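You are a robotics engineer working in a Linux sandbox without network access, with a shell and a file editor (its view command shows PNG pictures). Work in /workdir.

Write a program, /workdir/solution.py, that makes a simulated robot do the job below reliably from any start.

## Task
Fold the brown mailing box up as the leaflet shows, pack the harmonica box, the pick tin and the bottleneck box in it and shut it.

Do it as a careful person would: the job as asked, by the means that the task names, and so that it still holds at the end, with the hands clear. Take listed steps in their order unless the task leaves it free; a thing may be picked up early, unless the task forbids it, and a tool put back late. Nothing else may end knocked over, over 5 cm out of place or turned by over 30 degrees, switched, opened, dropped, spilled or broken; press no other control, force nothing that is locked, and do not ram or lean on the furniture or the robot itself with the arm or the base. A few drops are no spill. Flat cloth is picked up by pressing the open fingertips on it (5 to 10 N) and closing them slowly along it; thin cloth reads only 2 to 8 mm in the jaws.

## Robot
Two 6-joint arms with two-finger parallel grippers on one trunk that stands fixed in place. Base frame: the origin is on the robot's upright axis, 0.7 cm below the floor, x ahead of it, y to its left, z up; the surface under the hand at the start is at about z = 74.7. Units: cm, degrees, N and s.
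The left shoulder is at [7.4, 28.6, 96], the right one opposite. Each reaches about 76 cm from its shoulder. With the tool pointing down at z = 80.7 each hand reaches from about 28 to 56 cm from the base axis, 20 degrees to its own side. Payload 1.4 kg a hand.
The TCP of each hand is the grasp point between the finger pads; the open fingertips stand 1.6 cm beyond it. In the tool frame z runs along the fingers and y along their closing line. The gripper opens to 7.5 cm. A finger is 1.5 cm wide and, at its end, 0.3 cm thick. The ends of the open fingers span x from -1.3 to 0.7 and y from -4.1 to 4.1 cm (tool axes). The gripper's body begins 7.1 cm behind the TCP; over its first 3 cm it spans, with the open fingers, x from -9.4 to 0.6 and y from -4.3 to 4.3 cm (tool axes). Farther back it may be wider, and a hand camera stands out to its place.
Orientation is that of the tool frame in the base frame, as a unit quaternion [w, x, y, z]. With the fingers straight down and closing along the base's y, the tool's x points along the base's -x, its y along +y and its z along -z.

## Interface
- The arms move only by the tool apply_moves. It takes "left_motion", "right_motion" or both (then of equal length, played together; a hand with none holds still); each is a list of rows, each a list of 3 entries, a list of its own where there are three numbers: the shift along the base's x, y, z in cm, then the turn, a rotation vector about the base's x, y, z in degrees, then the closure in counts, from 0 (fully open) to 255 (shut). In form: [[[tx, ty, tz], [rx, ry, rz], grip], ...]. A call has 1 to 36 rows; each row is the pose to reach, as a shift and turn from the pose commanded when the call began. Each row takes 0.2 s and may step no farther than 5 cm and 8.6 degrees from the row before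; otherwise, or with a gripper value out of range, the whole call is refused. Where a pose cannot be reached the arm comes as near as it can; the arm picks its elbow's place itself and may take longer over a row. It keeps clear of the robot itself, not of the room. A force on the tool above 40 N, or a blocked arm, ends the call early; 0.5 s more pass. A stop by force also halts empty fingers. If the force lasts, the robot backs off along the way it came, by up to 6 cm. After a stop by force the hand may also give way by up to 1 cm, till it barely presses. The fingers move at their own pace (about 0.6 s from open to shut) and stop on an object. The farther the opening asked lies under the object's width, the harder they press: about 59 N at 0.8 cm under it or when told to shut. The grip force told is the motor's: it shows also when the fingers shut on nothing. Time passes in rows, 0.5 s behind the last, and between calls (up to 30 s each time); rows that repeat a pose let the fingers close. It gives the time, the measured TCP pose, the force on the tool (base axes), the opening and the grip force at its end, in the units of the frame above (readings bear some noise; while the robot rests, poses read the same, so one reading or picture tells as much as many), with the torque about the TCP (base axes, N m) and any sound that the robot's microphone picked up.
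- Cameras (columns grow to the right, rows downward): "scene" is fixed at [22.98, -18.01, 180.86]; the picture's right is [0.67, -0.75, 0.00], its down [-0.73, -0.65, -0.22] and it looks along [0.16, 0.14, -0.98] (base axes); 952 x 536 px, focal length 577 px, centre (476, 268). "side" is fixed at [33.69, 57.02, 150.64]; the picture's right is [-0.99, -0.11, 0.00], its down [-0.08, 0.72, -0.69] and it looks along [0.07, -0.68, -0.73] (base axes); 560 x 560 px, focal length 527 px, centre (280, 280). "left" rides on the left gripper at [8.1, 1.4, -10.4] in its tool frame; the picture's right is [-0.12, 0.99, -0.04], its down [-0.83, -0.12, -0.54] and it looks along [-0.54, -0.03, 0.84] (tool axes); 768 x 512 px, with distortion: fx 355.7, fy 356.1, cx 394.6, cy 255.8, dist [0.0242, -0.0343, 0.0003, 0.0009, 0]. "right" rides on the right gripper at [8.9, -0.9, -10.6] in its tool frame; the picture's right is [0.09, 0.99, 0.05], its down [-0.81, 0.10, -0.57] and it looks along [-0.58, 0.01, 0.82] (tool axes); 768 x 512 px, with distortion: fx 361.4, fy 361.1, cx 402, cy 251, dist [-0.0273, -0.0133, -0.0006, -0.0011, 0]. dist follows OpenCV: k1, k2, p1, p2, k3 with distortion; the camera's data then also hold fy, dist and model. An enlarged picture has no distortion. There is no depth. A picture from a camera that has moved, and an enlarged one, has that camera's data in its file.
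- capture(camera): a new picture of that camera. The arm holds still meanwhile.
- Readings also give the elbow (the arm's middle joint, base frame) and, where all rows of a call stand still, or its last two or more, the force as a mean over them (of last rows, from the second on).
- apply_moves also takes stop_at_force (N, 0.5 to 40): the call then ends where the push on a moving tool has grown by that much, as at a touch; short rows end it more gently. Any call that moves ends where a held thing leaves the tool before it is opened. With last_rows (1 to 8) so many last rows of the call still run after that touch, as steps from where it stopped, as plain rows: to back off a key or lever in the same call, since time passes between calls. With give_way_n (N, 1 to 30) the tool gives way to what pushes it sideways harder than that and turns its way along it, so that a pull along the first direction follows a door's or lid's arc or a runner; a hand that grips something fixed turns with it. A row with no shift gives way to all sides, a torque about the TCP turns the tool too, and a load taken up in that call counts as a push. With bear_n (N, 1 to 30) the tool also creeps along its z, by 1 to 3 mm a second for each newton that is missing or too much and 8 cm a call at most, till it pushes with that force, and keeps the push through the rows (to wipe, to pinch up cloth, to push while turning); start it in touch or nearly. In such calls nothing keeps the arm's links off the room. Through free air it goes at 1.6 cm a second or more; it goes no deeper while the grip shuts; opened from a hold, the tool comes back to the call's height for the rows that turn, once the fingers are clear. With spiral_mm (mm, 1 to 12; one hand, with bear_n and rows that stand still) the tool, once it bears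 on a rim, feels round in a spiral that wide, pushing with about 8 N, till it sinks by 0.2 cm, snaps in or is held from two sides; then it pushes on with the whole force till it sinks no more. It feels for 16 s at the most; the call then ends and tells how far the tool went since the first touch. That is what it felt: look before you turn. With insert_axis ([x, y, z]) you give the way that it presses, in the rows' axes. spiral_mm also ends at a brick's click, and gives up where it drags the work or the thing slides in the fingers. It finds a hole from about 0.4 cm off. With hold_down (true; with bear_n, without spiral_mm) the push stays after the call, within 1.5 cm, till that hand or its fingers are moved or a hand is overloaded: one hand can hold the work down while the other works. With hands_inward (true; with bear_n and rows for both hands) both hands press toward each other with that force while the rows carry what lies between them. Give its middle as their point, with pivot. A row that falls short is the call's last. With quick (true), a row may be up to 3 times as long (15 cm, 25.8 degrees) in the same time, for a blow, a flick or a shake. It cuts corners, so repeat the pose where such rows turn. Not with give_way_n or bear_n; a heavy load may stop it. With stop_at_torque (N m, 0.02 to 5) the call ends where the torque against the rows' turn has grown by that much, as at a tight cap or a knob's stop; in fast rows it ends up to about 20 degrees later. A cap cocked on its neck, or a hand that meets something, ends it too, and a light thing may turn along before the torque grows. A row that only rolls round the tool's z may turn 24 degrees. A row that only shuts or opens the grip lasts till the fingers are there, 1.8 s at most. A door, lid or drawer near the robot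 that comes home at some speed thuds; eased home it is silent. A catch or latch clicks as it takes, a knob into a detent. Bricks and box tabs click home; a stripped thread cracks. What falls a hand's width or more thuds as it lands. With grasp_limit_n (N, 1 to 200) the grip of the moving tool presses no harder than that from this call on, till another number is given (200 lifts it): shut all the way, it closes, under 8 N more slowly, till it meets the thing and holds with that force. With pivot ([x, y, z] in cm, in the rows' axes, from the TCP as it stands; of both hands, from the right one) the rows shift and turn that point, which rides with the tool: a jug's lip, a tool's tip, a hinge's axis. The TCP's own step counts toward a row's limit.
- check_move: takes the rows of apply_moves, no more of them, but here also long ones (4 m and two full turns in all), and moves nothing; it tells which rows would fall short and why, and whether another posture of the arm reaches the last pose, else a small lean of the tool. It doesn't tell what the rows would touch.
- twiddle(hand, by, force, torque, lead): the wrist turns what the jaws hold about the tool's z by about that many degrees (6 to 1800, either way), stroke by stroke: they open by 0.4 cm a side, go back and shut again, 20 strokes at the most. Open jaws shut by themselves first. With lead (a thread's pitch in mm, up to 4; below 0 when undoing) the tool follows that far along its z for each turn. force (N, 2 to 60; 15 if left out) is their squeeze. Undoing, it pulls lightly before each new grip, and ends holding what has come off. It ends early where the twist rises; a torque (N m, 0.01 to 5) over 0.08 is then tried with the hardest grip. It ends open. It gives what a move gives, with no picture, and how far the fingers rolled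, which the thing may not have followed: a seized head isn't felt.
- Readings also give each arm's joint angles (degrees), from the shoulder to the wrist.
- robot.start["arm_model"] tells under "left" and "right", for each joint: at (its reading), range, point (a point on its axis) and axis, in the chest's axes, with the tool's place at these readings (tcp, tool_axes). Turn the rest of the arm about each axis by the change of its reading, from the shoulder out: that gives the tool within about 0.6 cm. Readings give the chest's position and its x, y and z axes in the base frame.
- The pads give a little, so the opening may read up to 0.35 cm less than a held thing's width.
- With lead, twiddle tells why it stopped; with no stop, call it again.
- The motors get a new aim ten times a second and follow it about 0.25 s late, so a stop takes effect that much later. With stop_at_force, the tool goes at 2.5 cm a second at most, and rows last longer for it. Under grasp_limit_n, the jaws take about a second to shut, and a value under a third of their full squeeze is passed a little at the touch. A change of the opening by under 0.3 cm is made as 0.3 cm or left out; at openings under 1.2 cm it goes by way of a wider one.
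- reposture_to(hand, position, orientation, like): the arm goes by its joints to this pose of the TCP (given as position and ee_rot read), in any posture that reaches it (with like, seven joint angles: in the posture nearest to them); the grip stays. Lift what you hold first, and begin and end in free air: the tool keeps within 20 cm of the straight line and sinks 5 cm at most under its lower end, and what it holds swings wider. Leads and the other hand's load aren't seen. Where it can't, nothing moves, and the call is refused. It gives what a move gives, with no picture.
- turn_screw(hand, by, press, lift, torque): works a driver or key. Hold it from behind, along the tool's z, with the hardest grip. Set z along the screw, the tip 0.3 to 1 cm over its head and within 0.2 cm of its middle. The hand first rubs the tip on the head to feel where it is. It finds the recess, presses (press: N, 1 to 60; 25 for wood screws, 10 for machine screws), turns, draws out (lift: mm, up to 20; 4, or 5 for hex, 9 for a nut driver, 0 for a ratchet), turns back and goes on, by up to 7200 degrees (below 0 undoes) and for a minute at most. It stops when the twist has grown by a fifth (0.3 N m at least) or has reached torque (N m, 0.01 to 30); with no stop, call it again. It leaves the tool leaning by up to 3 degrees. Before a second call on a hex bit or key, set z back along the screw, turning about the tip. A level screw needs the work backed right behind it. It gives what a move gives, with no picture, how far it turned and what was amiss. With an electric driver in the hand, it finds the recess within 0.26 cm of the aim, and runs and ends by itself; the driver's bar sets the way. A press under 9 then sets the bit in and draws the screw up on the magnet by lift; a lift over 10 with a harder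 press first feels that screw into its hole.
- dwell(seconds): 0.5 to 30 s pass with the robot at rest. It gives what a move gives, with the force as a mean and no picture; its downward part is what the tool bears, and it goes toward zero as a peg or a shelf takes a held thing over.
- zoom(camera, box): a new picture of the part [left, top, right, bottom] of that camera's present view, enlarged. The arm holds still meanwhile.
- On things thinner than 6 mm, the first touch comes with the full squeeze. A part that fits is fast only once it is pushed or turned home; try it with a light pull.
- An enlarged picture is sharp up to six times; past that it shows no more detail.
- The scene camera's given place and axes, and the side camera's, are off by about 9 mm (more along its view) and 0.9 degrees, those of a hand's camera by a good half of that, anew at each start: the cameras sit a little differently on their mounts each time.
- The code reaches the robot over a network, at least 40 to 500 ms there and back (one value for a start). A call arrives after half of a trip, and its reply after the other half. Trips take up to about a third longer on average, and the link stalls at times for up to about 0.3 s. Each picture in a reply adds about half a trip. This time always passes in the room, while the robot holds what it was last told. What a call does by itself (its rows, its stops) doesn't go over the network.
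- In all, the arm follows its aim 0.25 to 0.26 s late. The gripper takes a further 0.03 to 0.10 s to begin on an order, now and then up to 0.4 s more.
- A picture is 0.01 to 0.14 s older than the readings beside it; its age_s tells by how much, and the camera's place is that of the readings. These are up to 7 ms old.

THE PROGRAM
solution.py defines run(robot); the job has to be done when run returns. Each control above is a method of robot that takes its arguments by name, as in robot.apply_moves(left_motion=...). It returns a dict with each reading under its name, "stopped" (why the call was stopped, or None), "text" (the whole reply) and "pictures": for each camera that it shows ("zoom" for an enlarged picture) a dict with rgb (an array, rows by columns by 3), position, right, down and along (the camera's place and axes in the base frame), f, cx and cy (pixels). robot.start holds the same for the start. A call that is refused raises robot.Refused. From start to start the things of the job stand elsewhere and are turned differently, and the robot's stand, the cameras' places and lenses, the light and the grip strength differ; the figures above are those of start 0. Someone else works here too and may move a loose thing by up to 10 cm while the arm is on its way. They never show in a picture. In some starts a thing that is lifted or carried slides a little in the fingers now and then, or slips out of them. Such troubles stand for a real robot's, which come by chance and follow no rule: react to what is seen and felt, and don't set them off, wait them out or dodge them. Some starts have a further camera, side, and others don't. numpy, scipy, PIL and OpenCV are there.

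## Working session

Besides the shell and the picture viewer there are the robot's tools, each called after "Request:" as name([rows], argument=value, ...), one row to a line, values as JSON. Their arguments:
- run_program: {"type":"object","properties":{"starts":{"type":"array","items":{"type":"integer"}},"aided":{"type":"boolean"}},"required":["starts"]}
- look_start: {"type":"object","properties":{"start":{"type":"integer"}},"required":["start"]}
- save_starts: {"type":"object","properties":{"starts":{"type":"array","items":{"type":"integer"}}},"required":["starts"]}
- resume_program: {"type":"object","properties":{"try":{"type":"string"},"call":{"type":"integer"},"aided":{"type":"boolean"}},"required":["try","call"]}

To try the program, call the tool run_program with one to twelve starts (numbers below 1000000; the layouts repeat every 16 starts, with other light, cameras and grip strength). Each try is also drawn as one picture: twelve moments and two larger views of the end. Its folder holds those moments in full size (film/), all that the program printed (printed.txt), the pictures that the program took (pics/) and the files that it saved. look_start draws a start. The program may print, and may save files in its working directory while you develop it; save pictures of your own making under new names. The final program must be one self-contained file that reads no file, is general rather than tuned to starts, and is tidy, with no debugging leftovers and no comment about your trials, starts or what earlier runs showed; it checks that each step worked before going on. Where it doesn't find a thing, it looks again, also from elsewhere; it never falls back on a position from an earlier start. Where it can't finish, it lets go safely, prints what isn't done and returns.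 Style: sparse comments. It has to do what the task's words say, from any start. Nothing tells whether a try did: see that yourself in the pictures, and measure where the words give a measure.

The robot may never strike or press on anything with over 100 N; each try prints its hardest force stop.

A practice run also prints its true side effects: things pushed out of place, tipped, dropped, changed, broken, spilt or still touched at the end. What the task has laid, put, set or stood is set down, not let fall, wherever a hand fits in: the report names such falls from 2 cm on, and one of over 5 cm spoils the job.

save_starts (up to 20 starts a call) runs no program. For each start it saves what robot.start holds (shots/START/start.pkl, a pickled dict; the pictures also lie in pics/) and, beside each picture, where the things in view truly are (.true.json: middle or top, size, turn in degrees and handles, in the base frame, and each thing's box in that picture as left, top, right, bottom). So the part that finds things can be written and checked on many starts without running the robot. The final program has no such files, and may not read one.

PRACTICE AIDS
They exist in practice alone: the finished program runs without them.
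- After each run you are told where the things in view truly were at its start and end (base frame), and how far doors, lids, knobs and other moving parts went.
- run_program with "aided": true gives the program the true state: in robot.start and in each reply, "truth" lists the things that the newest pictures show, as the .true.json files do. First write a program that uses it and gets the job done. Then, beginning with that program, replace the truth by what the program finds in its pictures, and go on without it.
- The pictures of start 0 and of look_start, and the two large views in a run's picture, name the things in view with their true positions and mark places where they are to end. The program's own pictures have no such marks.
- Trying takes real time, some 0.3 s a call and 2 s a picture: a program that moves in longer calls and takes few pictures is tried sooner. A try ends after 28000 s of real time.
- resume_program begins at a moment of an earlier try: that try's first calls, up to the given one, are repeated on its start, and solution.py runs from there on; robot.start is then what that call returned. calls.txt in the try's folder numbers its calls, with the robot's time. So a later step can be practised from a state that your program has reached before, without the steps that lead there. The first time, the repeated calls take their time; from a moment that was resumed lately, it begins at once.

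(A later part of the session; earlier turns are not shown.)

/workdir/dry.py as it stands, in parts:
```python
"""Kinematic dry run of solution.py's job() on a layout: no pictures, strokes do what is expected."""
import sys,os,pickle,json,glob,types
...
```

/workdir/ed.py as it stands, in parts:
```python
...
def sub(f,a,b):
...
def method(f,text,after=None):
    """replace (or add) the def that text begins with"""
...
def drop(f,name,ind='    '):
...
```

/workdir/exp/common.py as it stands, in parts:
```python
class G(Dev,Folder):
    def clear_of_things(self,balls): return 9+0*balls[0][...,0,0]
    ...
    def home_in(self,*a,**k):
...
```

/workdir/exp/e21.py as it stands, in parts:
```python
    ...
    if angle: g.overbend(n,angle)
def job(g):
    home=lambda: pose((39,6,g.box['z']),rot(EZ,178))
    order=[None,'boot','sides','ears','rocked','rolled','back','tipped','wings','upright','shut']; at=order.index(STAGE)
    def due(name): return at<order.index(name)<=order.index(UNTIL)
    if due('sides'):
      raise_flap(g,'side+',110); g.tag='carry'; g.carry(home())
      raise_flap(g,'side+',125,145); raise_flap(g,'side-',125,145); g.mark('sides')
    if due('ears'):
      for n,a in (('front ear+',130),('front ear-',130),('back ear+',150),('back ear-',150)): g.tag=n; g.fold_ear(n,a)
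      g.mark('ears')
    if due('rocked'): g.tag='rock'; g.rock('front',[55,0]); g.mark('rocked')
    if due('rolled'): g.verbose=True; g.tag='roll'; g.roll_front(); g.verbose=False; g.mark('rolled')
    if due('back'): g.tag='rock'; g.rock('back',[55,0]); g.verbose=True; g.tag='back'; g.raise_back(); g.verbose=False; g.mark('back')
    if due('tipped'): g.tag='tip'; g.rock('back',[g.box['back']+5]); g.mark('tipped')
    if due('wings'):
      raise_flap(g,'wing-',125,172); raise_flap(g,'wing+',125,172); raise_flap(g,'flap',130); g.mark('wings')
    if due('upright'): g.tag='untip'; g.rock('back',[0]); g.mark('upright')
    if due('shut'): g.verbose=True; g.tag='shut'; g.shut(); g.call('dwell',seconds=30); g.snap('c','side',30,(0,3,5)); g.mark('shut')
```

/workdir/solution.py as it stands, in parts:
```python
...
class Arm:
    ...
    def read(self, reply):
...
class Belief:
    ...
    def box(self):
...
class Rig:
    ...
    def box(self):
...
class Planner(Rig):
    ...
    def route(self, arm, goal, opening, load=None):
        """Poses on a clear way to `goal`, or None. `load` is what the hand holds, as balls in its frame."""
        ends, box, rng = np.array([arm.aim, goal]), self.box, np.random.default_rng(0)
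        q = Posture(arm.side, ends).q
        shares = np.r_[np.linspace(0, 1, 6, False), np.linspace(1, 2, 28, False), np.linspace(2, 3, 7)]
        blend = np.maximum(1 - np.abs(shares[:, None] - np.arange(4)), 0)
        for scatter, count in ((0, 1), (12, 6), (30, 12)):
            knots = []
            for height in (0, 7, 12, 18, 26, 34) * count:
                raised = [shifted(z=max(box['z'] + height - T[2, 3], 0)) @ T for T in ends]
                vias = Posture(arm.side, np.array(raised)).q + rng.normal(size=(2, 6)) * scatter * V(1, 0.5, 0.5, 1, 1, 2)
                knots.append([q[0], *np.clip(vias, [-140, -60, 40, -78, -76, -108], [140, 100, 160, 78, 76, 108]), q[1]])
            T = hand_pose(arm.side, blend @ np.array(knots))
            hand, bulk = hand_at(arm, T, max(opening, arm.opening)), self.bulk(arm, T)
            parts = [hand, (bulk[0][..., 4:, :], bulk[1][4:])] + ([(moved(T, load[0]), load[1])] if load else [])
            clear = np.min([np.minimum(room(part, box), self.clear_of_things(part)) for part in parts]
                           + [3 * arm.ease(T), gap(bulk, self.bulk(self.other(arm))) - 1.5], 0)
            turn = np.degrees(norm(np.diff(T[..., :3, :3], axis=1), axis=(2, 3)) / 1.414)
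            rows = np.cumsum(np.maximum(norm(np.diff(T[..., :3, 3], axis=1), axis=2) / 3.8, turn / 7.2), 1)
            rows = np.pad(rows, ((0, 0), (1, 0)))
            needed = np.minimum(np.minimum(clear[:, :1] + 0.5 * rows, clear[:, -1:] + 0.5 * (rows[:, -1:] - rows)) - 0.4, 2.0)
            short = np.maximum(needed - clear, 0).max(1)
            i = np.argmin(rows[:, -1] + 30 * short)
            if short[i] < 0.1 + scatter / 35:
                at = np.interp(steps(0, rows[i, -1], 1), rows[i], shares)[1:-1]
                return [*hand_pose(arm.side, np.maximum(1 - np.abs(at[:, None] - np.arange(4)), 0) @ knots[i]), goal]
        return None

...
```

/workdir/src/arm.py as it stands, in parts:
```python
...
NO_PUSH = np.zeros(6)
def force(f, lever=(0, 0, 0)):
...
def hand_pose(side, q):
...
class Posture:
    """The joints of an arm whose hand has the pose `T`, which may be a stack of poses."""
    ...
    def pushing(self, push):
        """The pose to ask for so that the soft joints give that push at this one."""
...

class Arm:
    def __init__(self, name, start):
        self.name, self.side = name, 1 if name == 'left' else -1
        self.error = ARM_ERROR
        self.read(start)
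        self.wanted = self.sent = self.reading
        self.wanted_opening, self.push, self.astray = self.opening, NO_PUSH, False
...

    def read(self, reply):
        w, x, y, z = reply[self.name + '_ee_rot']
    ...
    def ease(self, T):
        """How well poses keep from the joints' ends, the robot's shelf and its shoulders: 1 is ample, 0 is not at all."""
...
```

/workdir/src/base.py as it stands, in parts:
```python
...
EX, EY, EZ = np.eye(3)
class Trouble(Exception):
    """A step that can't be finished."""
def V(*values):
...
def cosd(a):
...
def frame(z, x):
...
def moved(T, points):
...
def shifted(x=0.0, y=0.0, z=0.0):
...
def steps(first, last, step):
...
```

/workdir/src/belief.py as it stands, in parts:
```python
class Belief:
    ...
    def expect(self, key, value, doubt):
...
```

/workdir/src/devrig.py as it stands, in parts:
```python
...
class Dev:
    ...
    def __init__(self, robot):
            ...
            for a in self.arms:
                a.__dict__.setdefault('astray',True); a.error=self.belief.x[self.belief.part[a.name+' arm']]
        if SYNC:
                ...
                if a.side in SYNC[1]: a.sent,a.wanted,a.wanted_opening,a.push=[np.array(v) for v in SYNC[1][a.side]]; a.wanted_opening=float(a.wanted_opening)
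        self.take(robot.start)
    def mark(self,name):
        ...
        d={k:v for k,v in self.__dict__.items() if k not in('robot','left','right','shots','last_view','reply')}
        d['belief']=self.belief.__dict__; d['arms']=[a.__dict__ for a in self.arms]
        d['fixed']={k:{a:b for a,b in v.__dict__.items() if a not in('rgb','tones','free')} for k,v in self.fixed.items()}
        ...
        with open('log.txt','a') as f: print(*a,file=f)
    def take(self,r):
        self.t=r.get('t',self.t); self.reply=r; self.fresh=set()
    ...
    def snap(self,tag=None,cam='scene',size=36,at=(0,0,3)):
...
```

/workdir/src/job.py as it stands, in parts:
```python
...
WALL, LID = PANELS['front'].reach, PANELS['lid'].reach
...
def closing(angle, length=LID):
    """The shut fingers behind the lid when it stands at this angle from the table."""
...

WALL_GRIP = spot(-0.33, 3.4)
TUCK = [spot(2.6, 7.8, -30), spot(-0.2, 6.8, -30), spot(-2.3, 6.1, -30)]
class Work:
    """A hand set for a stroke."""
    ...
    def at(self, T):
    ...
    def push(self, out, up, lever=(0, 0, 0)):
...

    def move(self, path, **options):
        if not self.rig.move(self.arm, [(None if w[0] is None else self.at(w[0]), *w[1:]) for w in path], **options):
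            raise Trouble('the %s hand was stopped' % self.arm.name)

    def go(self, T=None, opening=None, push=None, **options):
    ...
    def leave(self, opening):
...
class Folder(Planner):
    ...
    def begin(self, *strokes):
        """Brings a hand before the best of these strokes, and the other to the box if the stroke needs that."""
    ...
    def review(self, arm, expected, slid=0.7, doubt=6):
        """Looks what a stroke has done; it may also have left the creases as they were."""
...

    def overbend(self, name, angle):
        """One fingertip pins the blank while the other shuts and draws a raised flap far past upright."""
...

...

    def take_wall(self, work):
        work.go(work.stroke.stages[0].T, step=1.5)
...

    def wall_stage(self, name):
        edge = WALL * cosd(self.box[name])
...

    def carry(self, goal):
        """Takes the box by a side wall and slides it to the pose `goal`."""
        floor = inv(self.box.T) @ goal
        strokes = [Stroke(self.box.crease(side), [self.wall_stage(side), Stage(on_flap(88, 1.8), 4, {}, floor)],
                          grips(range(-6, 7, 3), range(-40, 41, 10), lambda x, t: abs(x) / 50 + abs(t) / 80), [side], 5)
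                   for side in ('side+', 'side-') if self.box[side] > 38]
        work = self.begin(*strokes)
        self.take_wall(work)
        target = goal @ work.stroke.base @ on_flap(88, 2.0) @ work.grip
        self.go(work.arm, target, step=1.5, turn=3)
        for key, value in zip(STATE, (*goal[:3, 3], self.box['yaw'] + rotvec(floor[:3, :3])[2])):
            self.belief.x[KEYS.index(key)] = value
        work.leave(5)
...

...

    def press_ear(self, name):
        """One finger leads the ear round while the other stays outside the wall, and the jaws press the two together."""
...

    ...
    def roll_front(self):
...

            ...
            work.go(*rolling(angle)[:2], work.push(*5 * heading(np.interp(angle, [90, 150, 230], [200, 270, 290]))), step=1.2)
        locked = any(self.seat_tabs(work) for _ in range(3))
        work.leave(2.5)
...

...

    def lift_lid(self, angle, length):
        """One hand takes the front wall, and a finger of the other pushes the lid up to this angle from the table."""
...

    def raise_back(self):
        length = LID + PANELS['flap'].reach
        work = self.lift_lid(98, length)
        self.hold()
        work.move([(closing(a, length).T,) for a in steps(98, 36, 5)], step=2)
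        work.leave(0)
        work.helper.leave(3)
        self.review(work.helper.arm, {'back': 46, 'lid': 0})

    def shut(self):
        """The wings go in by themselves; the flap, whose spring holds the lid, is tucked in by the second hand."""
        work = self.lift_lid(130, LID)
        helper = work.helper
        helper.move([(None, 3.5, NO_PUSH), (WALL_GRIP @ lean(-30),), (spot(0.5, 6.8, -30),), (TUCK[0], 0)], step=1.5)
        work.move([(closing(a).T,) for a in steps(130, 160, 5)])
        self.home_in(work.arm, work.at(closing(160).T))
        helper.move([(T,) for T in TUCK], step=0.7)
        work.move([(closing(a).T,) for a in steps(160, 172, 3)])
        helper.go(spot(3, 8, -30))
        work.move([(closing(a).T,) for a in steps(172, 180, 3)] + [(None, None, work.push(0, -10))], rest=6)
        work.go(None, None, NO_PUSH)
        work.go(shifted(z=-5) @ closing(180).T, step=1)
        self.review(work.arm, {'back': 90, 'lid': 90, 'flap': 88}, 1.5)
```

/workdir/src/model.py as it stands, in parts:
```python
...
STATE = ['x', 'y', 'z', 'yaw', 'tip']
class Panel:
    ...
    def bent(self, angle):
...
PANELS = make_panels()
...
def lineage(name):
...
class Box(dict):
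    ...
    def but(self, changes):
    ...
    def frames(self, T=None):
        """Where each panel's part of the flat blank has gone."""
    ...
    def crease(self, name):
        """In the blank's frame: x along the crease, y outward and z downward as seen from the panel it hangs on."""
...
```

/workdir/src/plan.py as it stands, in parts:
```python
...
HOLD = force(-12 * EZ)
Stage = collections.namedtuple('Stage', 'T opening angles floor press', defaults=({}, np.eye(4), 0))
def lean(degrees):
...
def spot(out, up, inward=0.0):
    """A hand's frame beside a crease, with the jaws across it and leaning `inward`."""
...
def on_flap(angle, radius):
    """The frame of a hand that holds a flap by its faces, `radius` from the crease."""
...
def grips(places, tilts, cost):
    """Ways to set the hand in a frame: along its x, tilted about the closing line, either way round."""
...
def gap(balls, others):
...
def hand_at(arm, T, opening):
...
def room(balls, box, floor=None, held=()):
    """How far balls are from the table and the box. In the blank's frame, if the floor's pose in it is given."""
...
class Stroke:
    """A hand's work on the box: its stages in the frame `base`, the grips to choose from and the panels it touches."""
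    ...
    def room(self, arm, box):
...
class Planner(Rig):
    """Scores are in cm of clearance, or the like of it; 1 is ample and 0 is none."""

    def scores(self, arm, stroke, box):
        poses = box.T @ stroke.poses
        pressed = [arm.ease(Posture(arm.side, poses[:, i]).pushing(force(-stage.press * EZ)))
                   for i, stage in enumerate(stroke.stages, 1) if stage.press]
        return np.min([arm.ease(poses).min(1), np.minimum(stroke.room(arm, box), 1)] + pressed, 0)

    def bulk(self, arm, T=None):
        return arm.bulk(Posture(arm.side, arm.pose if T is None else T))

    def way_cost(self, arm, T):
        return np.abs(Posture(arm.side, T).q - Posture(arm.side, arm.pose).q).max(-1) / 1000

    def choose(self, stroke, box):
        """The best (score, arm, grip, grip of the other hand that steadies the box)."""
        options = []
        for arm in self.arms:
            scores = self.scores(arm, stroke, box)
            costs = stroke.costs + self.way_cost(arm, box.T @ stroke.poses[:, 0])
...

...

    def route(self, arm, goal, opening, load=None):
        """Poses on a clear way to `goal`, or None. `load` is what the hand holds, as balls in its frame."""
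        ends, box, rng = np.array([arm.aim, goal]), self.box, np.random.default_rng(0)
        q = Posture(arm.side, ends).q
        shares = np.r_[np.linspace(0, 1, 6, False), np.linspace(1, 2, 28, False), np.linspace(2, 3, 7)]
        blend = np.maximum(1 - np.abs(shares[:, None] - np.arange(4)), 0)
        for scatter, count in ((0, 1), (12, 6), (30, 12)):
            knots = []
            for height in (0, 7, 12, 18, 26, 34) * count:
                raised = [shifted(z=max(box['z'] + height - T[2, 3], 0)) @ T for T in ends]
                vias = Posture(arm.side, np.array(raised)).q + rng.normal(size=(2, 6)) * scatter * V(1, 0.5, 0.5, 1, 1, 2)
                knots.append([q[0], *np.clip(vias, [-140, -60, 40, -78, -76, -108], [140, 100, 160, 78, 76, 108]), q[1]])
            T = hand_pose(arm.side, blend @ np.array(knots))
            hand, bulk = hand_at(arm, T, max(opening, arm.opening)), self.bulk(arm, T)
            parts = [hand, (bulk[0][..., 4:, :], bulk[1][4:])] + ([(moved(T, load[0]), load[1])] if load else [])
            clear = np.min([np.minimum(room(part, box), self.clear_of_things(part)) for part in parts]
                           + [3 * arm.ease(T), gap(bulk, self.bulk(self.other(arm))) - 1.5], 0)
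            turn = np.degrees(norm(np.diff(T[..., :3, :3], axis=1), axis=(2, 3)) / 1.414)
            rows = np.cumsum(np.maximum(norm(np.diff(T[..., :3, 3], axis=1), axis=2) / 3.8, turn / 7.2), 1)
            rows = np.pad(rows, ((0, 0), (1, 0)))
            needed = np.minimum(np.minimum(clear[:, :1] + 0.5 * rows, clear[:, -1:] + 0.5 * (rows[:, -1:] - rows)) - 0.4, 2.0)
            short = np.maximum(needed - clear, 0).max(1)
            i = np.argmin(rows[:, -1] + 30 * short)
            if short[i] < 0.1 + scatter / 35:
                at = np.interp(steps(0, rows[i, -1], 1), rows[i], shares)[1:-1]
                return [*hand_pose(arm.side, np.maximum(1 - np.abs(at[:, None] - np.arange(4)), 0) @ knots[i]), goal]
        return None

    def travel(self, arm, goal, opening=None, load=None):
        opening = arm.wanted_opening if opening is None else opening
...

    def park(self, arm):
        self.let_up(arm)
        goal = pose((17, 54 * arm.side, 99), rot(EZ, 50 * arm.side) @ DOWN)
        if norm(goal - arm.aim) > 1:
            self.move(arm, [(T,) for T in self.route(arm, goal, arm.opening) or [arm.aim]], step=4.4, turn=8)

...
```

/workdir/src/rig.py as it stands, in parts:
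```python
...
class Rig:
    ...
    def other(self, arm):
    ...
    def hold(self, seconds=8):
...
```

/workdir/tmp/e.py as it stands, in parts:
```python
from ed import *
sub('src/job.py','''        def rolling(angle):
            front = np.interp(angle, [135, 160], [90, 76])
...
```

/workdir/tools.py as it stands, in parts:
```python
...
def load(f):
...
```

```bash
cd /workdir && cat > tmp/dbg.py <<'E'
_r=Planner.route
def route(self,arm,goal,opening,load=None):
    w=_r(self,arm,goal,opening,load)
    if w is None:
        b=self.box; print('NO ROUTE',arm.name,(inv(b.T)@arm.aim)[:3,3],(inv(b.T)@goal)[:3,2:].T,Posture(arm.side,np.array([arm.aim,goal])).q.round())
        for h in range(0,21,4):
            T=shifted(z=h)@goal; print(h,'room %.1f ease %.1f gap %.1f'%(room(hand_at(arm,T,max(opening,arm.opening)),b),arm.ease(T),gap(self.bulk(arm,T),self.bulk(self.other(arm)))))
    return w
Planner.route=route
E
python3 mk.py -m 075:rolled exp/common.py "UNTIL='shut'" exp/e21.py tmp/dbg.py; ./py dry.py 7 | grep -v why | tail -9
```

```text
/workdir/runs/075_start7 MARK rolled 275
 [ 3.   27.94 15.2 ]] [[ 61.  59.  58.  78.  10. -26.]
 [ -6.  20. 110.  55. -42.  -7.]]
0 room 1.5 ease 3.2 gap 54.4
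4 room 3.6 ease 2.3 gap 54.3
8 room 6.1 ease 1.4 gap 54.2
12 room 9.2 ease 0.5 gap 54.2
16 room 12.1 ease -0.4 gap 54.2
20 room 15.5 ease -1.4 gap 54.3
TROUBLE shut the right hand found no clear way
```

```bash
cd /workdir && python3 - <<'E'
s=open('solution.py').read()
s=s.replace("            if short[i] < 0.1 + scatter / 35:","""            if self.tag=='shut':
                k=np.argmax((needed-clear)[i]); print(scatter,short.min(),i,k,(inv(box.T)@T[i,k])[:3,2:].T,[room(p,box)[i,k] for p in parts],arm.ease(T)[i,k],clear[i].round(1))
            if short[i] < 0.1 + scatter / 35:""")
open('solution.py','w').write(s)
E
./py dry.py 7 | grep -v why | tail -22 | head -16
```

```text
0 room 1.5 ease 3.2 gap 54.4
4 room 3.6 ease 2.3 gap 54.3
8 room 6.1 ease 1.4 gap 54.2
12 room 9.2 ease 0.5 gap 54.2
16 room 12.1 ease -0.4 gap 54.2
20 room 15.5 ease -1.4 gap 54.3
0 2.124489076442027 4 6 [[-0.17  0.06 -0.98]
 [ 5.05 -2.01 11.82]] [np.float64(6.3372672812500355), np.float64(13.096259530031613)] -0.04149635881400897 [ 2.4  2.5  2.2  1.5  0.9  0.4 -0.1  0.2  0.5  0.8  1.2  1.6  1.9  2.4  2.5  2.5  2.5  2.5  2.5  2.5  2.5  2.5  1.7  0.9  0.3  0.3  1.   2.   2.5  2.5  2.5  2.5  2.5  2.5  2.5  3.7  4.8  4.3  3.4  2.4  1.5]
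12 0.6075670172869652 13 34 [[-0.43 -0.88 -0.22]
 [-7.53 33.29 30.3 ]] [np.float64(14.658983372005686), np.float64(15.558088474711553)] 0.46414432757101165 [2.4 1.9 2.9 3.1 3.  2.8 2.6 3.  3.4 3.8 4.2 4.7 5.1 4.4 3.3 2.4 1.9 1.9 2.1 1.9 1.8 1.8 2.2 2.9 2.8 2.8 3.4 4.5 5.8 6.8 5.7 4.6 3.5 2.5 1.4 3.1 4.8 6.6 4.8 3.  1.5]
30 1.631995907131953 8 35 [[-0.19 -0.57 -0.8 ]
 [-8.29 26.99 14.16]] [np.float64(0.36800409286804703), np.float64(13.909937078350548)] 4.238267993030361 [2.4 2.5 2.5 2.4 2.1 1.7 1.4 1.7 2.  2.3 2.7 3.  3.4 3.8 4.1 4.3 4.2 4.  3.8 3.5 3.2 3.  2.9 2.7 2.6 2.4 2.2 2.  1.8 1.7 1.4 1.  0.8 0.5 0.5 0.4 0.7 1.  1.2 1.3 1.5]
NO ROUTE right [8.9  5.2  7.17] [[ 0.   -0.67 -0.75]
 [ 3.   27.94 15.2 ]] [[ 61.  59.  58.  78.  10. -26.]
 [ -6.  20. 110.  55. -42.  -7.]]
0 room 1.5 ease 3.2 gap 54.4
```

```bash
cd /workdir && cat > tmp/p.py <<'E'
from ed import *
method('src/plan.py','''
    def route(self, arm, goal, opening, load=None):
        """Poses on a clear way to `goal`, or None. `load` is what the hand holds, as balls in its frame."""
        def blend(at):
            return np.maximum(1 - np.abs(at[:, None] - np.arange(4)), 0)
        ends, box, rng = np.array([arm.aim, goal]), self.box, np.random.default_rng(0)
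        q = Posture(arm.side, ends).q
        shares = np.r_[np.linspace(0, 1, 8, False), np.linspace(1, 2, 26, False), np.linspace(2, 3, 9)]
        seeds = Posture(arm.side, np.array([[shifted(z=max(box['z'] + height - T[2, 3], 0)) @ T for T in ends]
                                            for height in (0, 7, 12, 18, 26, 34)])).q
        for scatter, count, slack in ((0, 1, 0.1), (10, 6, 0.3), (25, 12, 0.4), (10, 8, 0.5), (20, 12, 0.7), (6, 8, 1.0)):
            vias = np.concatenate([seeds + (k > 0) * scatter * rng.normal(size=seeds.shape) * V(1, 0.5, 0.5, 1, 1, 2) for k in range(count)])
            knots = np.array([[q[0], *pair, q[1]] for pair in np.clip(vias, [-140, -60, 48, -77, -75, -108], [140, 100, 160, 77, 75, 108])])
            T = hand_pose(arm.side, blend(shares) @ knots)
            hand, bulk = hand_at(arm, T, max(opening, arm.opening)), self.bulk(arm, T)
            parts = [hand, (bulk[0][..., 4:, :], bulk[1][4:])] + ([(moved(T, load[0]), load[1])] if load else [])
            clear = np.min([np.minimum(room(part, box), self.clear_of_things(part)) for part in parts]
                           + [6 * arm.ease(T), gap(bulk, self.bulk(self.other(arm))) - 1.5], 0)
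            turn = np.degrees(norm(np.diff(T[..., :3, :3], axis=1), axis=(2, 3)) / 1.414)
            rows = np.cumsum(np.maximum(norm(np.diff(T[..., :3, 3], axis=1), axis=2) / 3.8, turn / 7.2), 1)
            rows = np.pad(rows, ((0, 0), (1, 0)))
            needed = np.minimum(np.minimum(clear[:, :1] + 0.5 * rows, clear[:, -1:] + 0.5 * (rows[:, -1:] - rows)) - 0.4, 2.0)
            short = np.maximum(needed - clear, 0).max(1)
            ranks = np.argsort(rows[:, -1] + 40 * short)
            i, seeds = ranks[0], vias[ranks[:6]] if scatter else seeds
            if short[i] < slack:
                return [*hand_pose(arm.side, blend(np.interp(steps(0, rows[i, -1], 1), rows[i], shares)[1:-1]) @ knots[i]), goal]
        return None
''')
sub('src/plan.py',"i, seeds = ranks[0], vias[ranks[:6]] if scatter else seeds","i, seeds = ranks[0], knots[ranks[:6], 1:3] if scatter else seeds")
E
./py tmp/p.py; python3 mk.py -m 075:rolled exp/common.py "UNTIL='shut'" exp/e21.py; ./py dry.py 7 | grep -v why
```

```text
/workdir/runs/075_start7 MARK rolled 275
== 7
  choose 0.00 None  0.0s
MARK back t=48
  choose 0.00 None  0.0s
MARK tipped t=66
MARK wings t=183
  choose 0.00 None  0.0s
MARK upright t=196
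  choose 0.54 right x-3 t0 (array([-2.,  0.]), array([0.17, 0.  , 0.98])) 0.1s
MARK shut t=230
```

Request:
resume_program(try="075_start7", call=275, aided=true)

```text
start 7: the program ran to its end; ended at 786 s after 91 calls; force stops 0; side effects: none; picture: runs/076_start7/film.png
truly, at the start (base frame, cm): brown mailing box middle [36.7, 19.4, 73.7], turned 170.0 degrees; harmonica box middle [66.9, 11.5, 75.8], turned 157.0 degrees; brown mailing box inside top [36.7, 19.2, 73.9], turned 170.0 degrees; pick tin middle [66.4, 4.9, 75.6], turned 166.0 degrees; bottleneck box middle [61.2, -2.2, 76.0], turned 83.0 degrees; teal band t-shirt middle [32.4, -41.2, 76.7], its own corners (two of the hem, then the upper outer ends) [[24.5, -41.4, 73.7], [31.7, -40.8, 73.7], [37.0, -51.3, 73.7], [27.2, -33.4, 73.7]], the middle of its top edge [40.7, -43.8, 74.1], 20% lying open; brown mailing box right side middle [25.6, 21.2, 73.7], turned to 0.0 degrees (shut 90.0, open 0.0); brown mailing box front wall middle [38.7, 30.9, 73.7], turned to -0.0 degrees (shut 90.0, open 0.0); brown mailing box right front ear middle [27.6, 32.8, 73.7], turned to -0.0 degrees (shut 90.0, open 0.0); brown mailing box wall top middle [39.1, 33.8, 73.7], turned to -0.0 degrees (shut 90.0, open 0.0); brown mailing box inner wall middle [39.6, 36.6, 73.7], turned to 0.0 degrees (shut 90.0, open 0.0); brown mailing box back wall middle [34.7, 7.8, 73.7], turned to -0.0 degrees (shut 90.0, open 0.0); brown mailing box right back ear middle [23.7, 9.7, 73.7], turned to 0.0 degrees (shut 90.0, open 0.0); brown mailing box left side middle [47.8, 17.5, 73.7], turned to 0.0 degrees (shut 90.0, open 0.0); brown mailing box left front ear middle [49.7, 29.1, 73.7], turned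 to -0.0 degrees (shut 90.0, open 0.0); brown mailing box left back ear middle [45.8, 6.0, 73.7], turned to 0.0 degrees (shut 90.0, open 0.0)
truly, at the end (base frame, cm): brown mailing box middle [38.8, 7.2, 73.7], turned 176.0 degrees; harmonica box middle [67.0, 11.4, 75.8], turned 158.0 degrees; brown mailing box inside top [38.8, 7.1, 73.9], turned 176.0 degrees; pick tin middle [66.6, 4.8, 75.6], turned 167.0 degrees; bottleneck box middle [61.5, -2.4, 76.0], turned 84.0 degrees; brown mailing box right lid wing middle [27.1, -13.5, 80.3], turned to 0.5 degrees (shut 90.0, open 0.0); brown mailing box lid flap middle [36.6, -23.5, 85.1], turned to 0.9 degrees (shut 90.0, open 0.0); brown mailing box lid middle [37.3, -14.0, 80.2], turned to -2.2 degrees (shut 90.0, open 0.0); teal band t-shirt middle [32.4, -41.2, 76.7], its own corners (two of the hem, then the upper outer ends) [[24.5, -41.4, 73.7], [31.7, -40.8, 73.7], [37.0, -51.3, 73.7], [27.2, -33.4, 73.7]], the middle of its top edge [40.7, -43.8, 74.1], 20% lying open; brown mailing box right back ear middle [32.3, -1.2, 76.3], turned to 87.9 degrees (shut 90.0, open 0.0); brown mailing box left lid wing middle [45.2, -14.0, 82.1], turned to 96.9 degrees (shut 90.0, open 0.0); brown mailing box back wall middle [38.0, -4.1, 75.0], turned to 29.3 degrees (shut 90.0, open 0.0); brown mailing box left back ear middle [44.0, -2.2, 76.3], turned to 86.0 degrees (shut 90.0, open 0.0); brown mailing box right side middle [30.2, 7.9, 76.3], turned to 88.7 degrees (shut 90.0, open 0.0); brown mailing box left side middle [47.5, 6.6, 76.3], turned to 88.7 degrees (shut 90.0, open 0.0); brown mailing box right front ear middle [33.7, 16.5, 76.3], turned to 89.6 degrees (shut 90.0, open 0.0)
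truly, parts that move: brown mailing box right side turns from 90 (shut) to 0 (open) degrees: 0 at the start, 0 to 90 on the way, 88.7 at the end; brown mailing box front wall turns from 90 (shut) to 0 (open) degrees: -0 at the start, -0 to 93.8 on the way, 89.5 at the end; brown mailing box right front ear turns from 90 (shut) to 0 (open) degrees: -0 at the start, -0 to 108.6 on the way, 89.6 at the end; brown mailing box wall top turns from 90 (shut) to 0 (open) degrees: -0 at the start, -0 to 97 on the way, 79.4 at the end; brown mailing box inner wall turns from 90 (shut) to 0 (open) degrees: 0 at the start, 0 to 107.4 on the way, 99.6 at the end; brown mailing box back wall turns from 90 (shut) to 0 (open) degrees: -0 at the start, -0 to 54.1 on the way, 29.3 at the end; brown mailing box right back ear turns from 90 (shut) to 0 (open) degrees: 0 at the start, 0 to 89 on the way, 87.9 at the end; brown mailing box left side turns from 90 (shut) to 0 (open) degrees: 0 at the start, 0 to 90 on the way, 88.7 at the end
```

```bash
cd /workdir && sed -i 's/ | cut -c1-190/ | sed -E "s\/ (S.|FE.|F)=(8[89]|90)(\\([0-9]+\\))?\/\/g; s\/ T=8[01](\\([0-9]+\\))? I=(9[89]|100)(\\([0-9]+\\))?\/\/" | cut -c1-190/' lg; ./lg | cut -c1-170
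```

```text
runs/076_start7
  choose 0.00 None  0.0s
[290] rock R sup: box 38.2 6.8 180 (-0.2 +0.1 +0.0 -1) BE-=86 BE+=88 B=20 L=-1 W+=1 
[296] back :  I=100 | L[0.4 -9.2 2.7] F[1 -1 1] w0.9
[297] back :  L=11 FL=1 | L[0.2 -9.1 2.7] F[0 -0 -0] w0.9 | R[0.1 7.1 22.1] F[3 2 2] w0.0
[301] back :   | L[0.3 -9.1 2.7] F[0 -0 1] w0.9 | R[0.0 30.2 13.4] F[1 -0 1] w0.0
[302] back :   | L[0.3 -9.1 2.7] F[-0 0 1] w0.9 | R[0.0 30.2 13.4] F[-0 -1 1] w0.0
[303] back :   | L[0.3 -9.1 2.7] F[0 0 1] w0.9 | R[0.1 32.2 15.3] F[-3 1 -2] w0.0
[304] back :  T=79 I=100 | L[0.0 -8.9 3.3] F[-6 2 -2] w3.0 | R[0.1 32.2 15.3] F[0 -1 -0] w0.0
[305] back :   | L[0.1 -9.0 7.2] F[0 -1 -1] w3.0 | R[0.1 32.2 15.3] F[0 -0 0] w0.0
[308] back R sup: box 38.2 7.1 180 (-0.2 -0.0 +0.0 -1) T=79(75) I=100(103) W+=1 FL=1 
MARK back 309
  choose 0.28 right x-7 t9  0.0s
[322] tip R sup: box 38.3 6.9 179 TILT36 (-0.2 -0.1 +0.1 -0) BE-=86 BE+=88 T=79 I=100 B=36 L=-1 W+=1 
MARK tipped 323
[335] wing- R sup: box 38.5 6.9 179 TILT34 (-0.2 +0.1 -0.0 -1) BE-=86 BE+=88 B=35 W-=17 W+=1 FL=1 
   [347] scene 0.49
[349] wing- R sup: box 38.6 7.0 179 TILT33 (-0.3 +0.1 +0.0 -0) BE-=86 BE+=88 B=34 L=-1 W-=66 W+=1 FL=1 
   [358] scene 0.27 BAD
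   [359] side 0.17 BAD
   [360] right 0.14 BAD
[360] wing- R sup: box 38.9 7.3 175 TILT9 (-0.6 -0.2 -0.0 +4) BE-=86 BE+=88 B=30(35) L=-2 W-=97(93) W+=1 FL=1 
  ADOPT ['tip']
   [362] right 0.30 BAD
   !! [366] right hand  row 2 (row 2: the arm would meet the robot's body; short by 1.9 cm and 1.0 degrees)
TROUBLE Trouble('the right hand was stopped') ['    ~~~~~~~~~^^^^^^^^^^^^^^^^^^^^^^^^^^^^^^^^^^^^^^^^^^^^^^^^^^^^^^^^^^^^^^^^^^^^^^^^^^^^^^^^^^^^^^^^^^^^^^^^^^^^^^^^^^^^^
```

```bash
cd /workdir && cat tmp/top.py; cat dev.py; ls shots/0 shots/0/pics; python3 -c "
import json,glob
for t in json.load(open(glob.glob('/workdir/shots/1/pics/*scene.true.json')[0]))['things']:
    if 'mailing' not in t['name']: print(t)"
```

```text
from dev import *
ims=[];lab=[]
for s in range(16):
    st=pickle.load(open(f'shots/{s}/start.pkl','rb'))
    T={t['name']:t for f in glob.glob(f'shots/{s}/pics/*.true.json') for t in (lambda j: j if isinstance(j,list) else j['things'])(json.load(open(f)))}
    z=T['brown mailing box']['centre'][2]-0.15
    v=View(st['pictures']['scene'])
    X,Y=np.meshgrid(np.arange(95,0,-0.3),np.arange(70,-70,-0.3),indexing='ij')
    im=v.sample(v.rgb,v.project(np.stack([X,Y,z+0*X],-1)))[:,:,::-1].copy()
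    px=lambda x,y:(int((70-y)/0.3),int((95-x)/0.3))
    for sd in (1,-1): cv2.circle(im,px(6,30*sd),int(52/0.3),(0,255,0),1)
    for x in (20,40,60): cv2.line(im,px(x,70),px(x,64),(255,255,255),1); cv2.line(im,px(x,1),px(x,-1),(255,255,255),1)
    ims.append(im); lab.append(str(s))
sheet(ims,4,316,'tmp/v.png',lab)
print([k for k in T if 'mailing' not in k])
import sys,os; sys.path.insert(0,'/workdir')
from tools import *
for f in ['base','model','arm','view','belief','rig','plan','find','job','devrig']:
    if os.path.exists(f'/workdir/src/{f}.py'): exec(compile(open(f'/workdir/src/{f}.py').read(),f'/workdir/src/{f}.py','exec'))
shots/0:
pics
start.pkl

shots/0/pics:
000_left.json
000_left.png
000_left.true.json
000_right.json
000_right.png
000_right.true.json
000_scene.json
000_scene.png
000_scene.true.json
000_side.json
000_side.png
000_side.true.json
{'name': 'harmonica box', 'centre': [60.0, 7.0, 75.3], 'size': [11.6, 3.7, 2.4], 'yaw': 164.0, 'tilt': 0, 'foot_top_z': [74.1, 76.5], 'box': [445, 156, 490, 210]}
{'name': 'pick tin', 'centre': [57.8, -3.5, 75.2], 'size': [4.9, 4.9, 2.3], 'yaw': -91.0, 'tilt': 0, 'foot_top_z': [74.1, 76.3], 'box': [499, 195, 522, 219]}
{'name': 'bottleneck box', 'centre': [52.2, -9.3, 75.6], 'size': [7.2, 3.0, 3.0], 'yaw': 9.0, 'tilt': 0, 'foot_top_z': [74.1, 77.1], 'box': [518, 220, 538, 258]}
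{'name': 'teal band t-shirt', 'centre': [32.1, -49.1, 76.3], 'corners': [[38.2, -60.2, 74.0], [42.5, -52.3, 73.3], [24.0, -40.0, 73.5], [21.5, -45.2, 73.5]], 'top_z': 84.3, 'own_corners': [[24.3, -50.4, 73.3], [31.4, -48.8, 73.3], [38.2, -58.3, 73.3], [25.8, -42.1, 73.3]], 'lies_open': 0.2, 'neck': [40.7, -50.3, 73.7], 'box': [628, 345, 742, 441]}
{'name': 'folded teal t-shirt', 'centre': [59.8, -53.5, 76.1], 'corners': [[67.1, -64.1, 76.6], [69.9, -45.7, 76.8], [49.6, -45.0, 76.3], [47.4, -58.8, 76.3]], 'top_z': 77.2, 'box': [684, 215, 793, 321]}
{'name': 'folded teal t-shirt', 'centre': [59.2, -52.8, 74.1], 'corners': [[66.0, -63.7, 74.8], [69.7, -45.6, 74.9], [49.5, -44.0, 74.4], [46.7, -57.6, 74.3]], 'top_z': 75.1, 'box': [675, 219, 723, 326]}
```

```bash
cd /workdir && ./py tmp/top.py
```

```text
['harmonica box', 'pick tin', 'bottleneck box']
```

View /workdir/tmp/v.png

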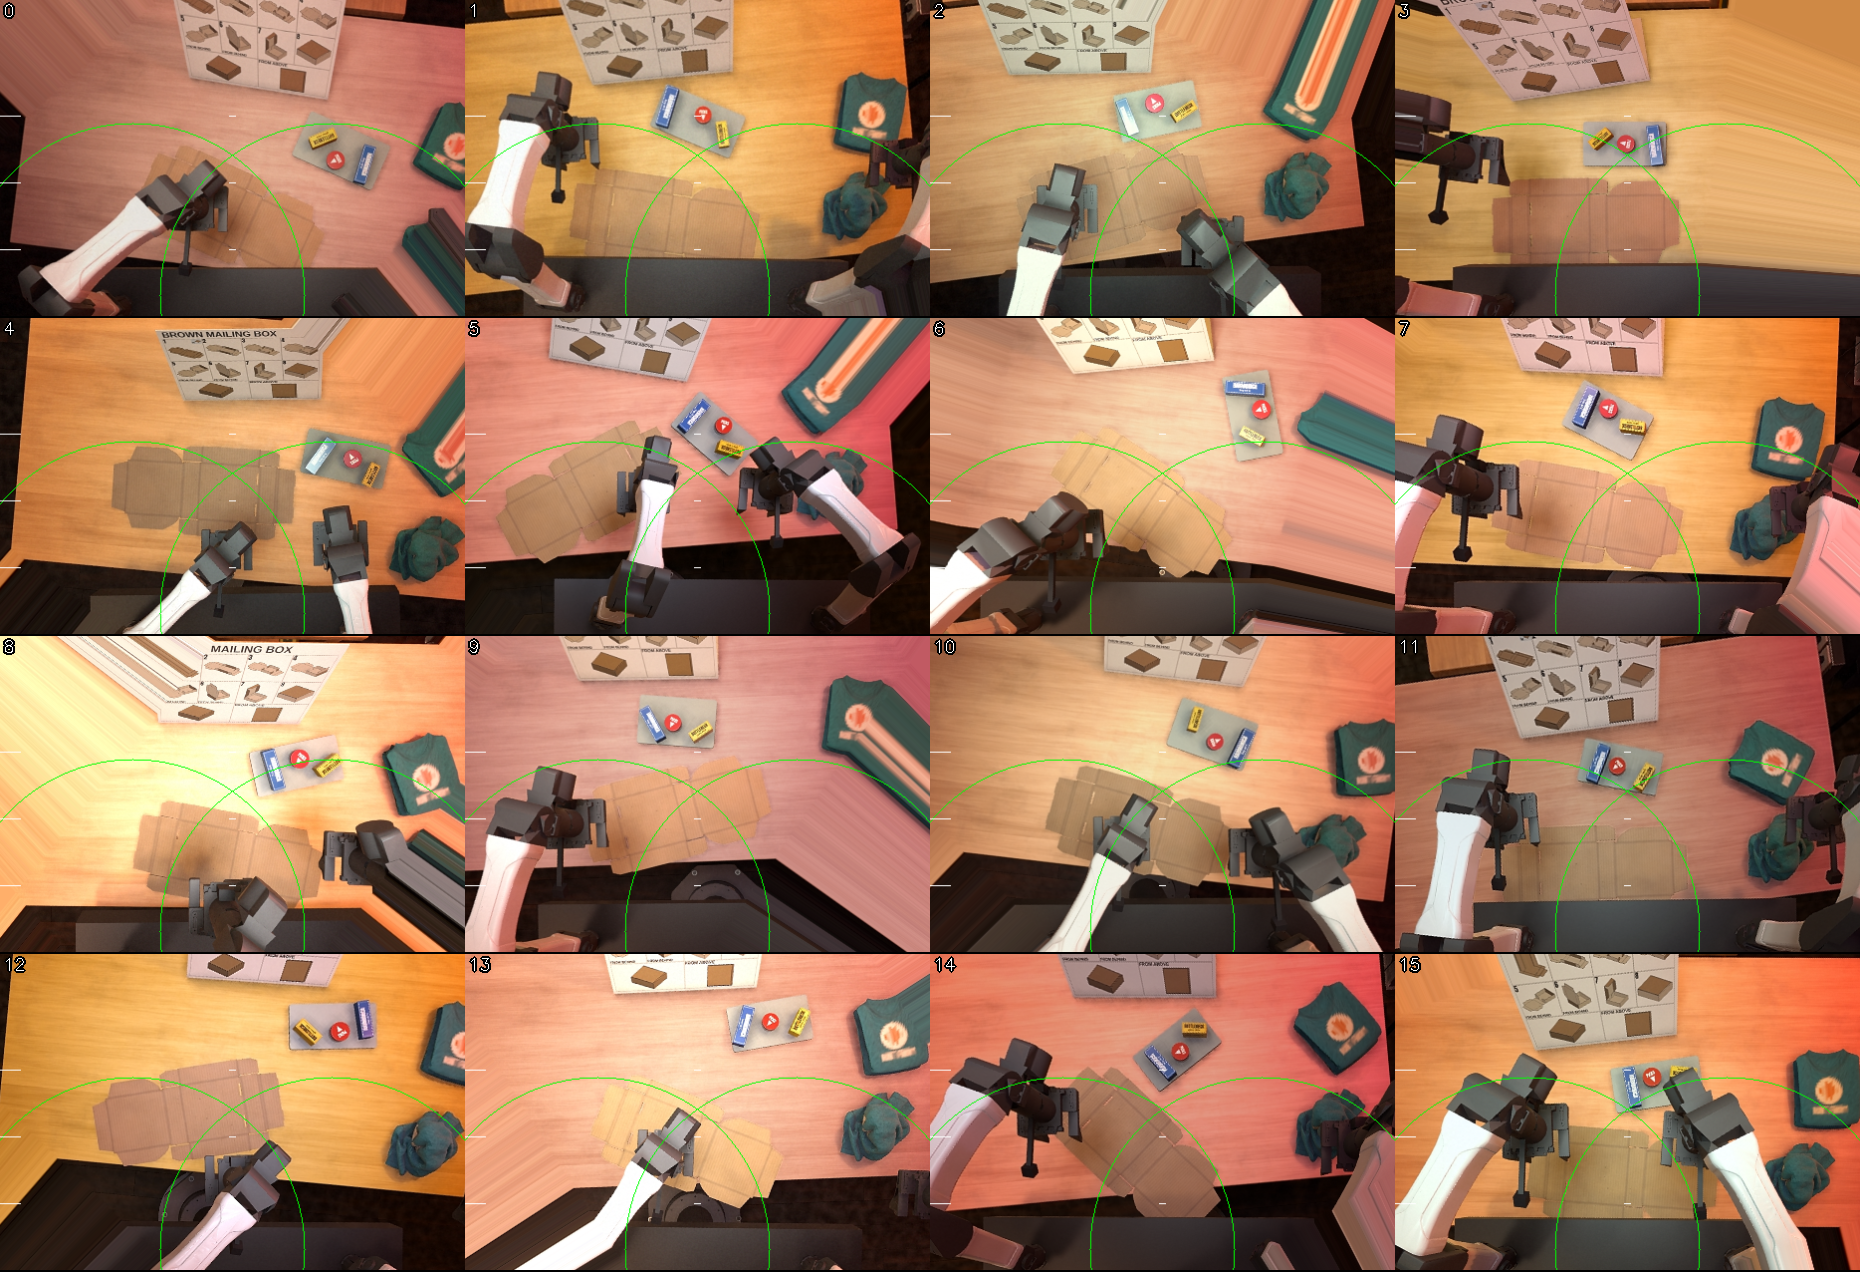

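```bash
cd /workdir && cp src/job.py old/job_076.py && cp src/plan.py old/plan_076.py && cat > tmp/p.py <<'E'
from ed import *
sub('src/arm.py',"class Arm:\n","class Arm:\n    holding = None\n\n")
method('src/plan.py','''
    def scores(self, arm, stroke, box):
        poses = box.T @ stroke.poses
        scores = np.minimum(arm.ease(poses).min(1), 1)
        if scores.max() <= 0:
            return scores
        limits = [scores, stroke.room(arm, box)]
        for i, stage in enumerate(stroke.stages, 1):
            limits += [self.clear_of_things(hand_at(arm, poses[:, i], stage.opening)) / 1.5]
            limits += [arm.ease(Posture(arm.side, poses[:, i]).pushing(force(-stage.press * EZ)))] if stage.press else []
        if self.other(arm).holding:
            limits += [(gap(self.bulk(arm, poses), self.bulk(self.other(arm), self.other(arm).holding.on(box))).min(1) - 1) / 4]
        return np.min(limits, 0)
''')
sub('src/plan.py',"""        for arm in self.arms:
            scores = self.scores(arm, stroke, box)""","""        for arm in [arm for arm in self.arms if not arm.holding]:
            scores = self.scores(arm, stroke, box)""")
sub('src/plan.py',"""    def park(self, arm):
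""","""    def park(self, arm):
        if arm.holding:
            return
""")
for n in ('take_wall','wall_stage','carry','rock','lift_lid','raise_back','shut'): drop('src/job.py',n)
method('src/job.py','''
    def on(self, box):
        """Where a hand that holds the box is when the box lies so."""
        return box.frames()['floor'] @ self.held
''',after='height')
method('src/job.py','''
    def wall_holds(self, floors, bends=None):
        """The strokes that take a wall and go with the floor through these places, which bend creases by `bends`."""
        box, strokes = self.box, []
        for name in [name for name in ('side+', 'side-', 'front') if box[name] > (80 if name == 'front' else 38)]:
            edge, grip = WALL * cosd(box[name]), FRONT_GRIP if name == 'front' else on_flap(88, 1.8)
            stages = [Stage(spot(edge / 2 + grip[1, 3], 1.6), abs(edge) + 3)]
            stages += [Stage(grip, 1 if bends else 4, bend, floor) for floor, bend in zip(floors, bends or itertools.repeat({}))]
            ways = grips((-6.9, -5, -2.6, 0, 2.6, 5, 6.9), range(-54, 55, 9), lambda x, t: abs(t) / 200)
            strokes += [Stroke(box.crease(name), stages, ways, FRONT_PANELS if name == 'front' else [name], 5.5)]
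        return strokes
''',after='overbend')
method('src/job.py','''
    def take(self, strokes):
        """A hand takes a wall by its faces and keeps it."""
        work = self.begin(*strokes)
        work.go(work.stroke.stages[0].T, step=1.5)
        work.go(work.stroke.stages[1].T, 0, grasp_limit_n=55, rest=4)
        work.held = work.stroke.base @ shifted(z=1.8 - work.height) @ work.stroke.stages[1].T @ work.grip
        work.arm.holding = work
        return work
''',after='wall_holds')
method('src/job.py','''
    def release(self, work, expected):
        work.arm.holding = None
        work.leave(4.5)
        self.review(work.arm, expected, 1.5)
''',after='take')
method('src/job.py','''
    def rock(self, work, name, first, last):
        """Tips the held box over a crease, which the table then bends."""
        work.follow([(self.box.T @ PANELS[name].bent(-tip) @ work.held, None, force(-min(tip / 4, 4) * EZ))
                     for tip in steps(first, last, 5)], rest=2)
''',after='release')
method('src/job.py','''
    def carry(self, goal):
        """Slides the box to where `goal` has it."""
        holder = self.left.holding or self.right.holding
        work = holder or self.take(self.wall_holds([inv(self.box.T) @ goal.T]))
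        work.follow([(work.on(goal),)], step=1.5, turn=3)
        self.belief.x[:4] = [goal[key] for key in STATE[:4]]
        if holder:
            self.review(self.other(work.arm), {})
        else:
            self.release(work, {})
''',after='rock')
method('src/job.py','''
    def tipping(self, name):
        tips = (0, 20, 38, 55)
        return self.wall_holds([PANELS[name].bent(-tip) for tip in tips], [{name: tip} for tip in tips])
''',after='press_ear')
method('src/job.py','''
    def lift_front(self):
        work = self.take(self.tipping('front'))
        self.rock(work, 'front', 0, 55)
        self.hold()
        self.rock(work, 'front', 55, 0)
        self.release(work, {'front': 25})
''',after='tipping')
method('src/job.py','''
    def lift_back(self, holder):
        self.rock(holder, 'back', 0, 55)
        self.hold()
        self.rock(holder, 'back', 55, 0)
        self.review(holder.arm, {'back': 20})
''',after='seat_tabs')
method('src/job.py','''
    def push_lid(self, angles, length, helper=None):
        """Sets a finger behind the lid, ready to push it through these angles from the table."""
        pushes = [closing(angle, length) for angle in angles]
        pushes[0] = pushes[0]._replace(T=shifted(0, 1.5, 0.8) @ pushes[0].T)
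        ways = grips((-3, 0, 3), range(-40, 41, 10), lambda x, t: abs(x) / 30 + abs(t) / 100)
        work = self.begin(Stroke(self.box.crease('back'), pushes, ways, ['lid', 'flap'], 3, helper))
        work.go(pushes[0].T)
        return work
''',after='lift_back')
method('src/job.py','''
    def raise_back(self):
        start, length = self.box['back'] + self.box['lid'], LID + PANELS['flap'].reach
        work = self.push_lid(steps(start, 98, 18), length)
        work.move([(closing(a, length).T,) for a in steps(start, 98, 5)], step=2)
        self.hold()
        work.move([(closing(a, length).T,) for a in steps(98, 28, 5)], step=2)
        work.leave(0)
        self.review(work.arm, {'back': 38, 'lid': 0})
''',after='push_lid')
method('src/job.py','''
    def lay_lid(self, holder, tip):
        """Tips the held box back so that the lid lies on the table, or with `tip` 0 sets it upright again."""
        self.rock(holder, 'back', self.box['tip'], tip)
        self.belief.expect('tip', tip, 0.01)
        self.review(self.other(holder.arm), {'tip': tip, 'back': tip, 'lid': 0} if tip else {'back': 38, 'lid': 0})
''',after='raise_back')
method('src/job.py','''
    def shut(self):
        """The wings go in by themselves; the flap, whose spring holds the lid, is tucked in by the second hand."""
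        box, start = self.box, self.box['back'] + self.box['lid']
        angles = [*np.linspace(start, 118, 5), 128, 158, 168]
        poses = [WALL_GRIP] * 5 + [WALL_GRIP @ lean(-30), TUCK[0], TUCK[-1]]
        holds = [Stage(T, 3 * (angle < 150), closing(angle).angles) for T, angle in zip(poses, angles)]
        ways = grips((-4, -2, 0, 2, 4), range(-40, 41, 10), lambda x, t: abs(x) / 50 + abs(t) / 100)
        work = self.push_lid(angles, LID, Stroke(box.crease('front'), holds, ways, FRONT_PANELS + ['flap', 'lid']))
        helper = work.helper
        helper.move([(WALL_GRIP,), (None, 0, HOLD / 3)], step=1.5, rest=3, grasp_limit_n=30)
        work.move([(closing(a).T,) for a in steps(start, 130, 5)], step=2)
        self.snap('c','side',40,(0,3,8))
        helper.move([(None, 0, NO_PUSH), (None, 3.5), (WALL_GRIP @ lean(-30),), (spot(0.5, 6.8, -30),), (TUCK[0], 0)], step=1.5)
        work.move([(closing(a).T,) for a in steps(130, 160, 5)])
        self.home_in(work.arm, work.at(closing(160).T))
        self.snap('c','side',40,(0,3,8))
        helper.move([(T,) for T in TUCK], step=0.7)
        self.snap('c','side',40,(0,3,8))
        work.move([(closing(a).T,) for a in steps(160, 172, 3)])
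        helper.go(spot(3, 8, -30))
        work.move([(closing(a).T,) for a in steps(172, 180, 3)] + [(None, None, work.push(0, -10))], rest=6)
        self.hold()
        work.go(None, None, NO_PUSH)
        work.go(shifted(z=-5) @ closing(180).T, step=1)
        self.review(work.arm, {'back': 90, 'lid': 90, 'flap': 88}, 1.5)
''',after='lay_lid')
sub('src/job.py',"WALL_GRIP = spot","FRONT_PANELS = lineage('inner') + ['front ear+', 'front ear-']\nFRONT_GRIP = spot(-0.33, 1.8)\nWALL_GRIP = spot")
method('src/job.py','''
    def move(self, path, **options):
        self.follow([(None if w[0] is None else self.at(w[0]), *w[1:]) for w in path], **options)
''')
method('src/job.py','''
    def follow(self, path, **options):
        if not self.rig.move(self.arm, path, **options):
            raise Trouble('the %s hand was stopped' % self.arm.name)
''',after='arrive')
E
./py tmp/p.py; python3 - <<'E'
s=open('/workdir/exp/e21.py').read()
s=s.replace("g.carry(home())","g.carry(g.box.but(dict(x=39,y=6,yaw=178)))").replace("g.rock('front',[55,0])","g.lift_front()")
s=s.replace("g.rock('back',[55,0]); g.verbose=True;","g.lift_back(g.take(g.tipping('back')[2:]));").replace("g.rock('back',[g.box['back']+5])","g.lay_lid(H(),48); g.carry(g.box.but(dict(x=40,y=6,yaw=182)))").replace("g.rock('back',[0])","g.lay_lid(H(),0); g.release(H(),{})")
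s=s.replace("def job(g):","def job(g):\n    H=lambda: g.left.holding or g.right.holding")
open('/workdir/exp/e21.py','w').write(s)
s=open('/workdir/src/devrig.py').read()
s=s.replace("d['arms']=[a.__dict__ for a in self.arms]","d['arms']=[{**a.__dict__,'holding':a.holding and (a.holding.stroke.base,a.holding.grip,a.holding.held)} for a in self.arms]")
s=s.replace("                a.__dict__.setdefault('astray',True);","                if a.holding:\n                    b,gr,h=a.holding; a.holding=Work(self,Stroke(b,[Stage(np.eye(4),1)],(gr[None],[0]),[],5.5),a,gr); a.holding.held=h\n                a.__dict__.setdefault('astray',True);")
open('/workdir/src/devrig.py','w').write(s)
E
python3 mk.py -m 075:rolled exp/common.py "UNTIL='shut'" exp/e21.py; ./py dry.py 7
```

```text
/workdir/runs/075_start7 MARK rolled 275
== 7Traceback (most recent call last):
  File "/workdir/dry.py", line 34, in <module>
    try: job(g)
         ~~~^^^
  File "/workdir/solution.py", line 1574, in job
    if due('back'): g.tag='rock'; g.lift_back(g.take(g.tipping('back')[2:])); g.tag='back'; g.raise_back(); g.verbose=False; g.mark('back')
                                              ~~~~~~^^^^^^^^^^^^^^^^^^^^^^^
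  File "/workdir/solution.py", line 1447, in take
    self.t=r.get('t',self.t); self.reply=r; self.fresh=set()
           ^^^^^
AttributeError: 'list' object has no attribute 'get'
```

```bash
cd /workdir && sed -i 's/self\.take(r/self.note(r/g; s/def take(self,r)/def note(self,r)/' src/devrig.py && python3 mk.py -m 075:rolled exp/common.py "UNTIL='shut'" exp/e21.py; ./py dry.py 7
```

```text
/workdir/runs/075_start7 MARK rolled 275
== 7
  choose 0.00 None  0.0s
  why left x-3 t40 ease [-10.4  -9.7  -7.3  -5.1  -3.2  -1.   -0.2] room [5.2 3.5 2.1 2.  1.5 0.7 0.1] q [-80.  91.  14. 113. -47. 101.]
  why right x3 t10 ease [3.5 3.5 3.7 4.  4.1 4.3 4.6] room [5.8 4.3 3.7 3.6 3.2 2.9 3.2] q [-18.  39. 106.  39. -46. -14.]
TROUBLE back no hand reaches
```

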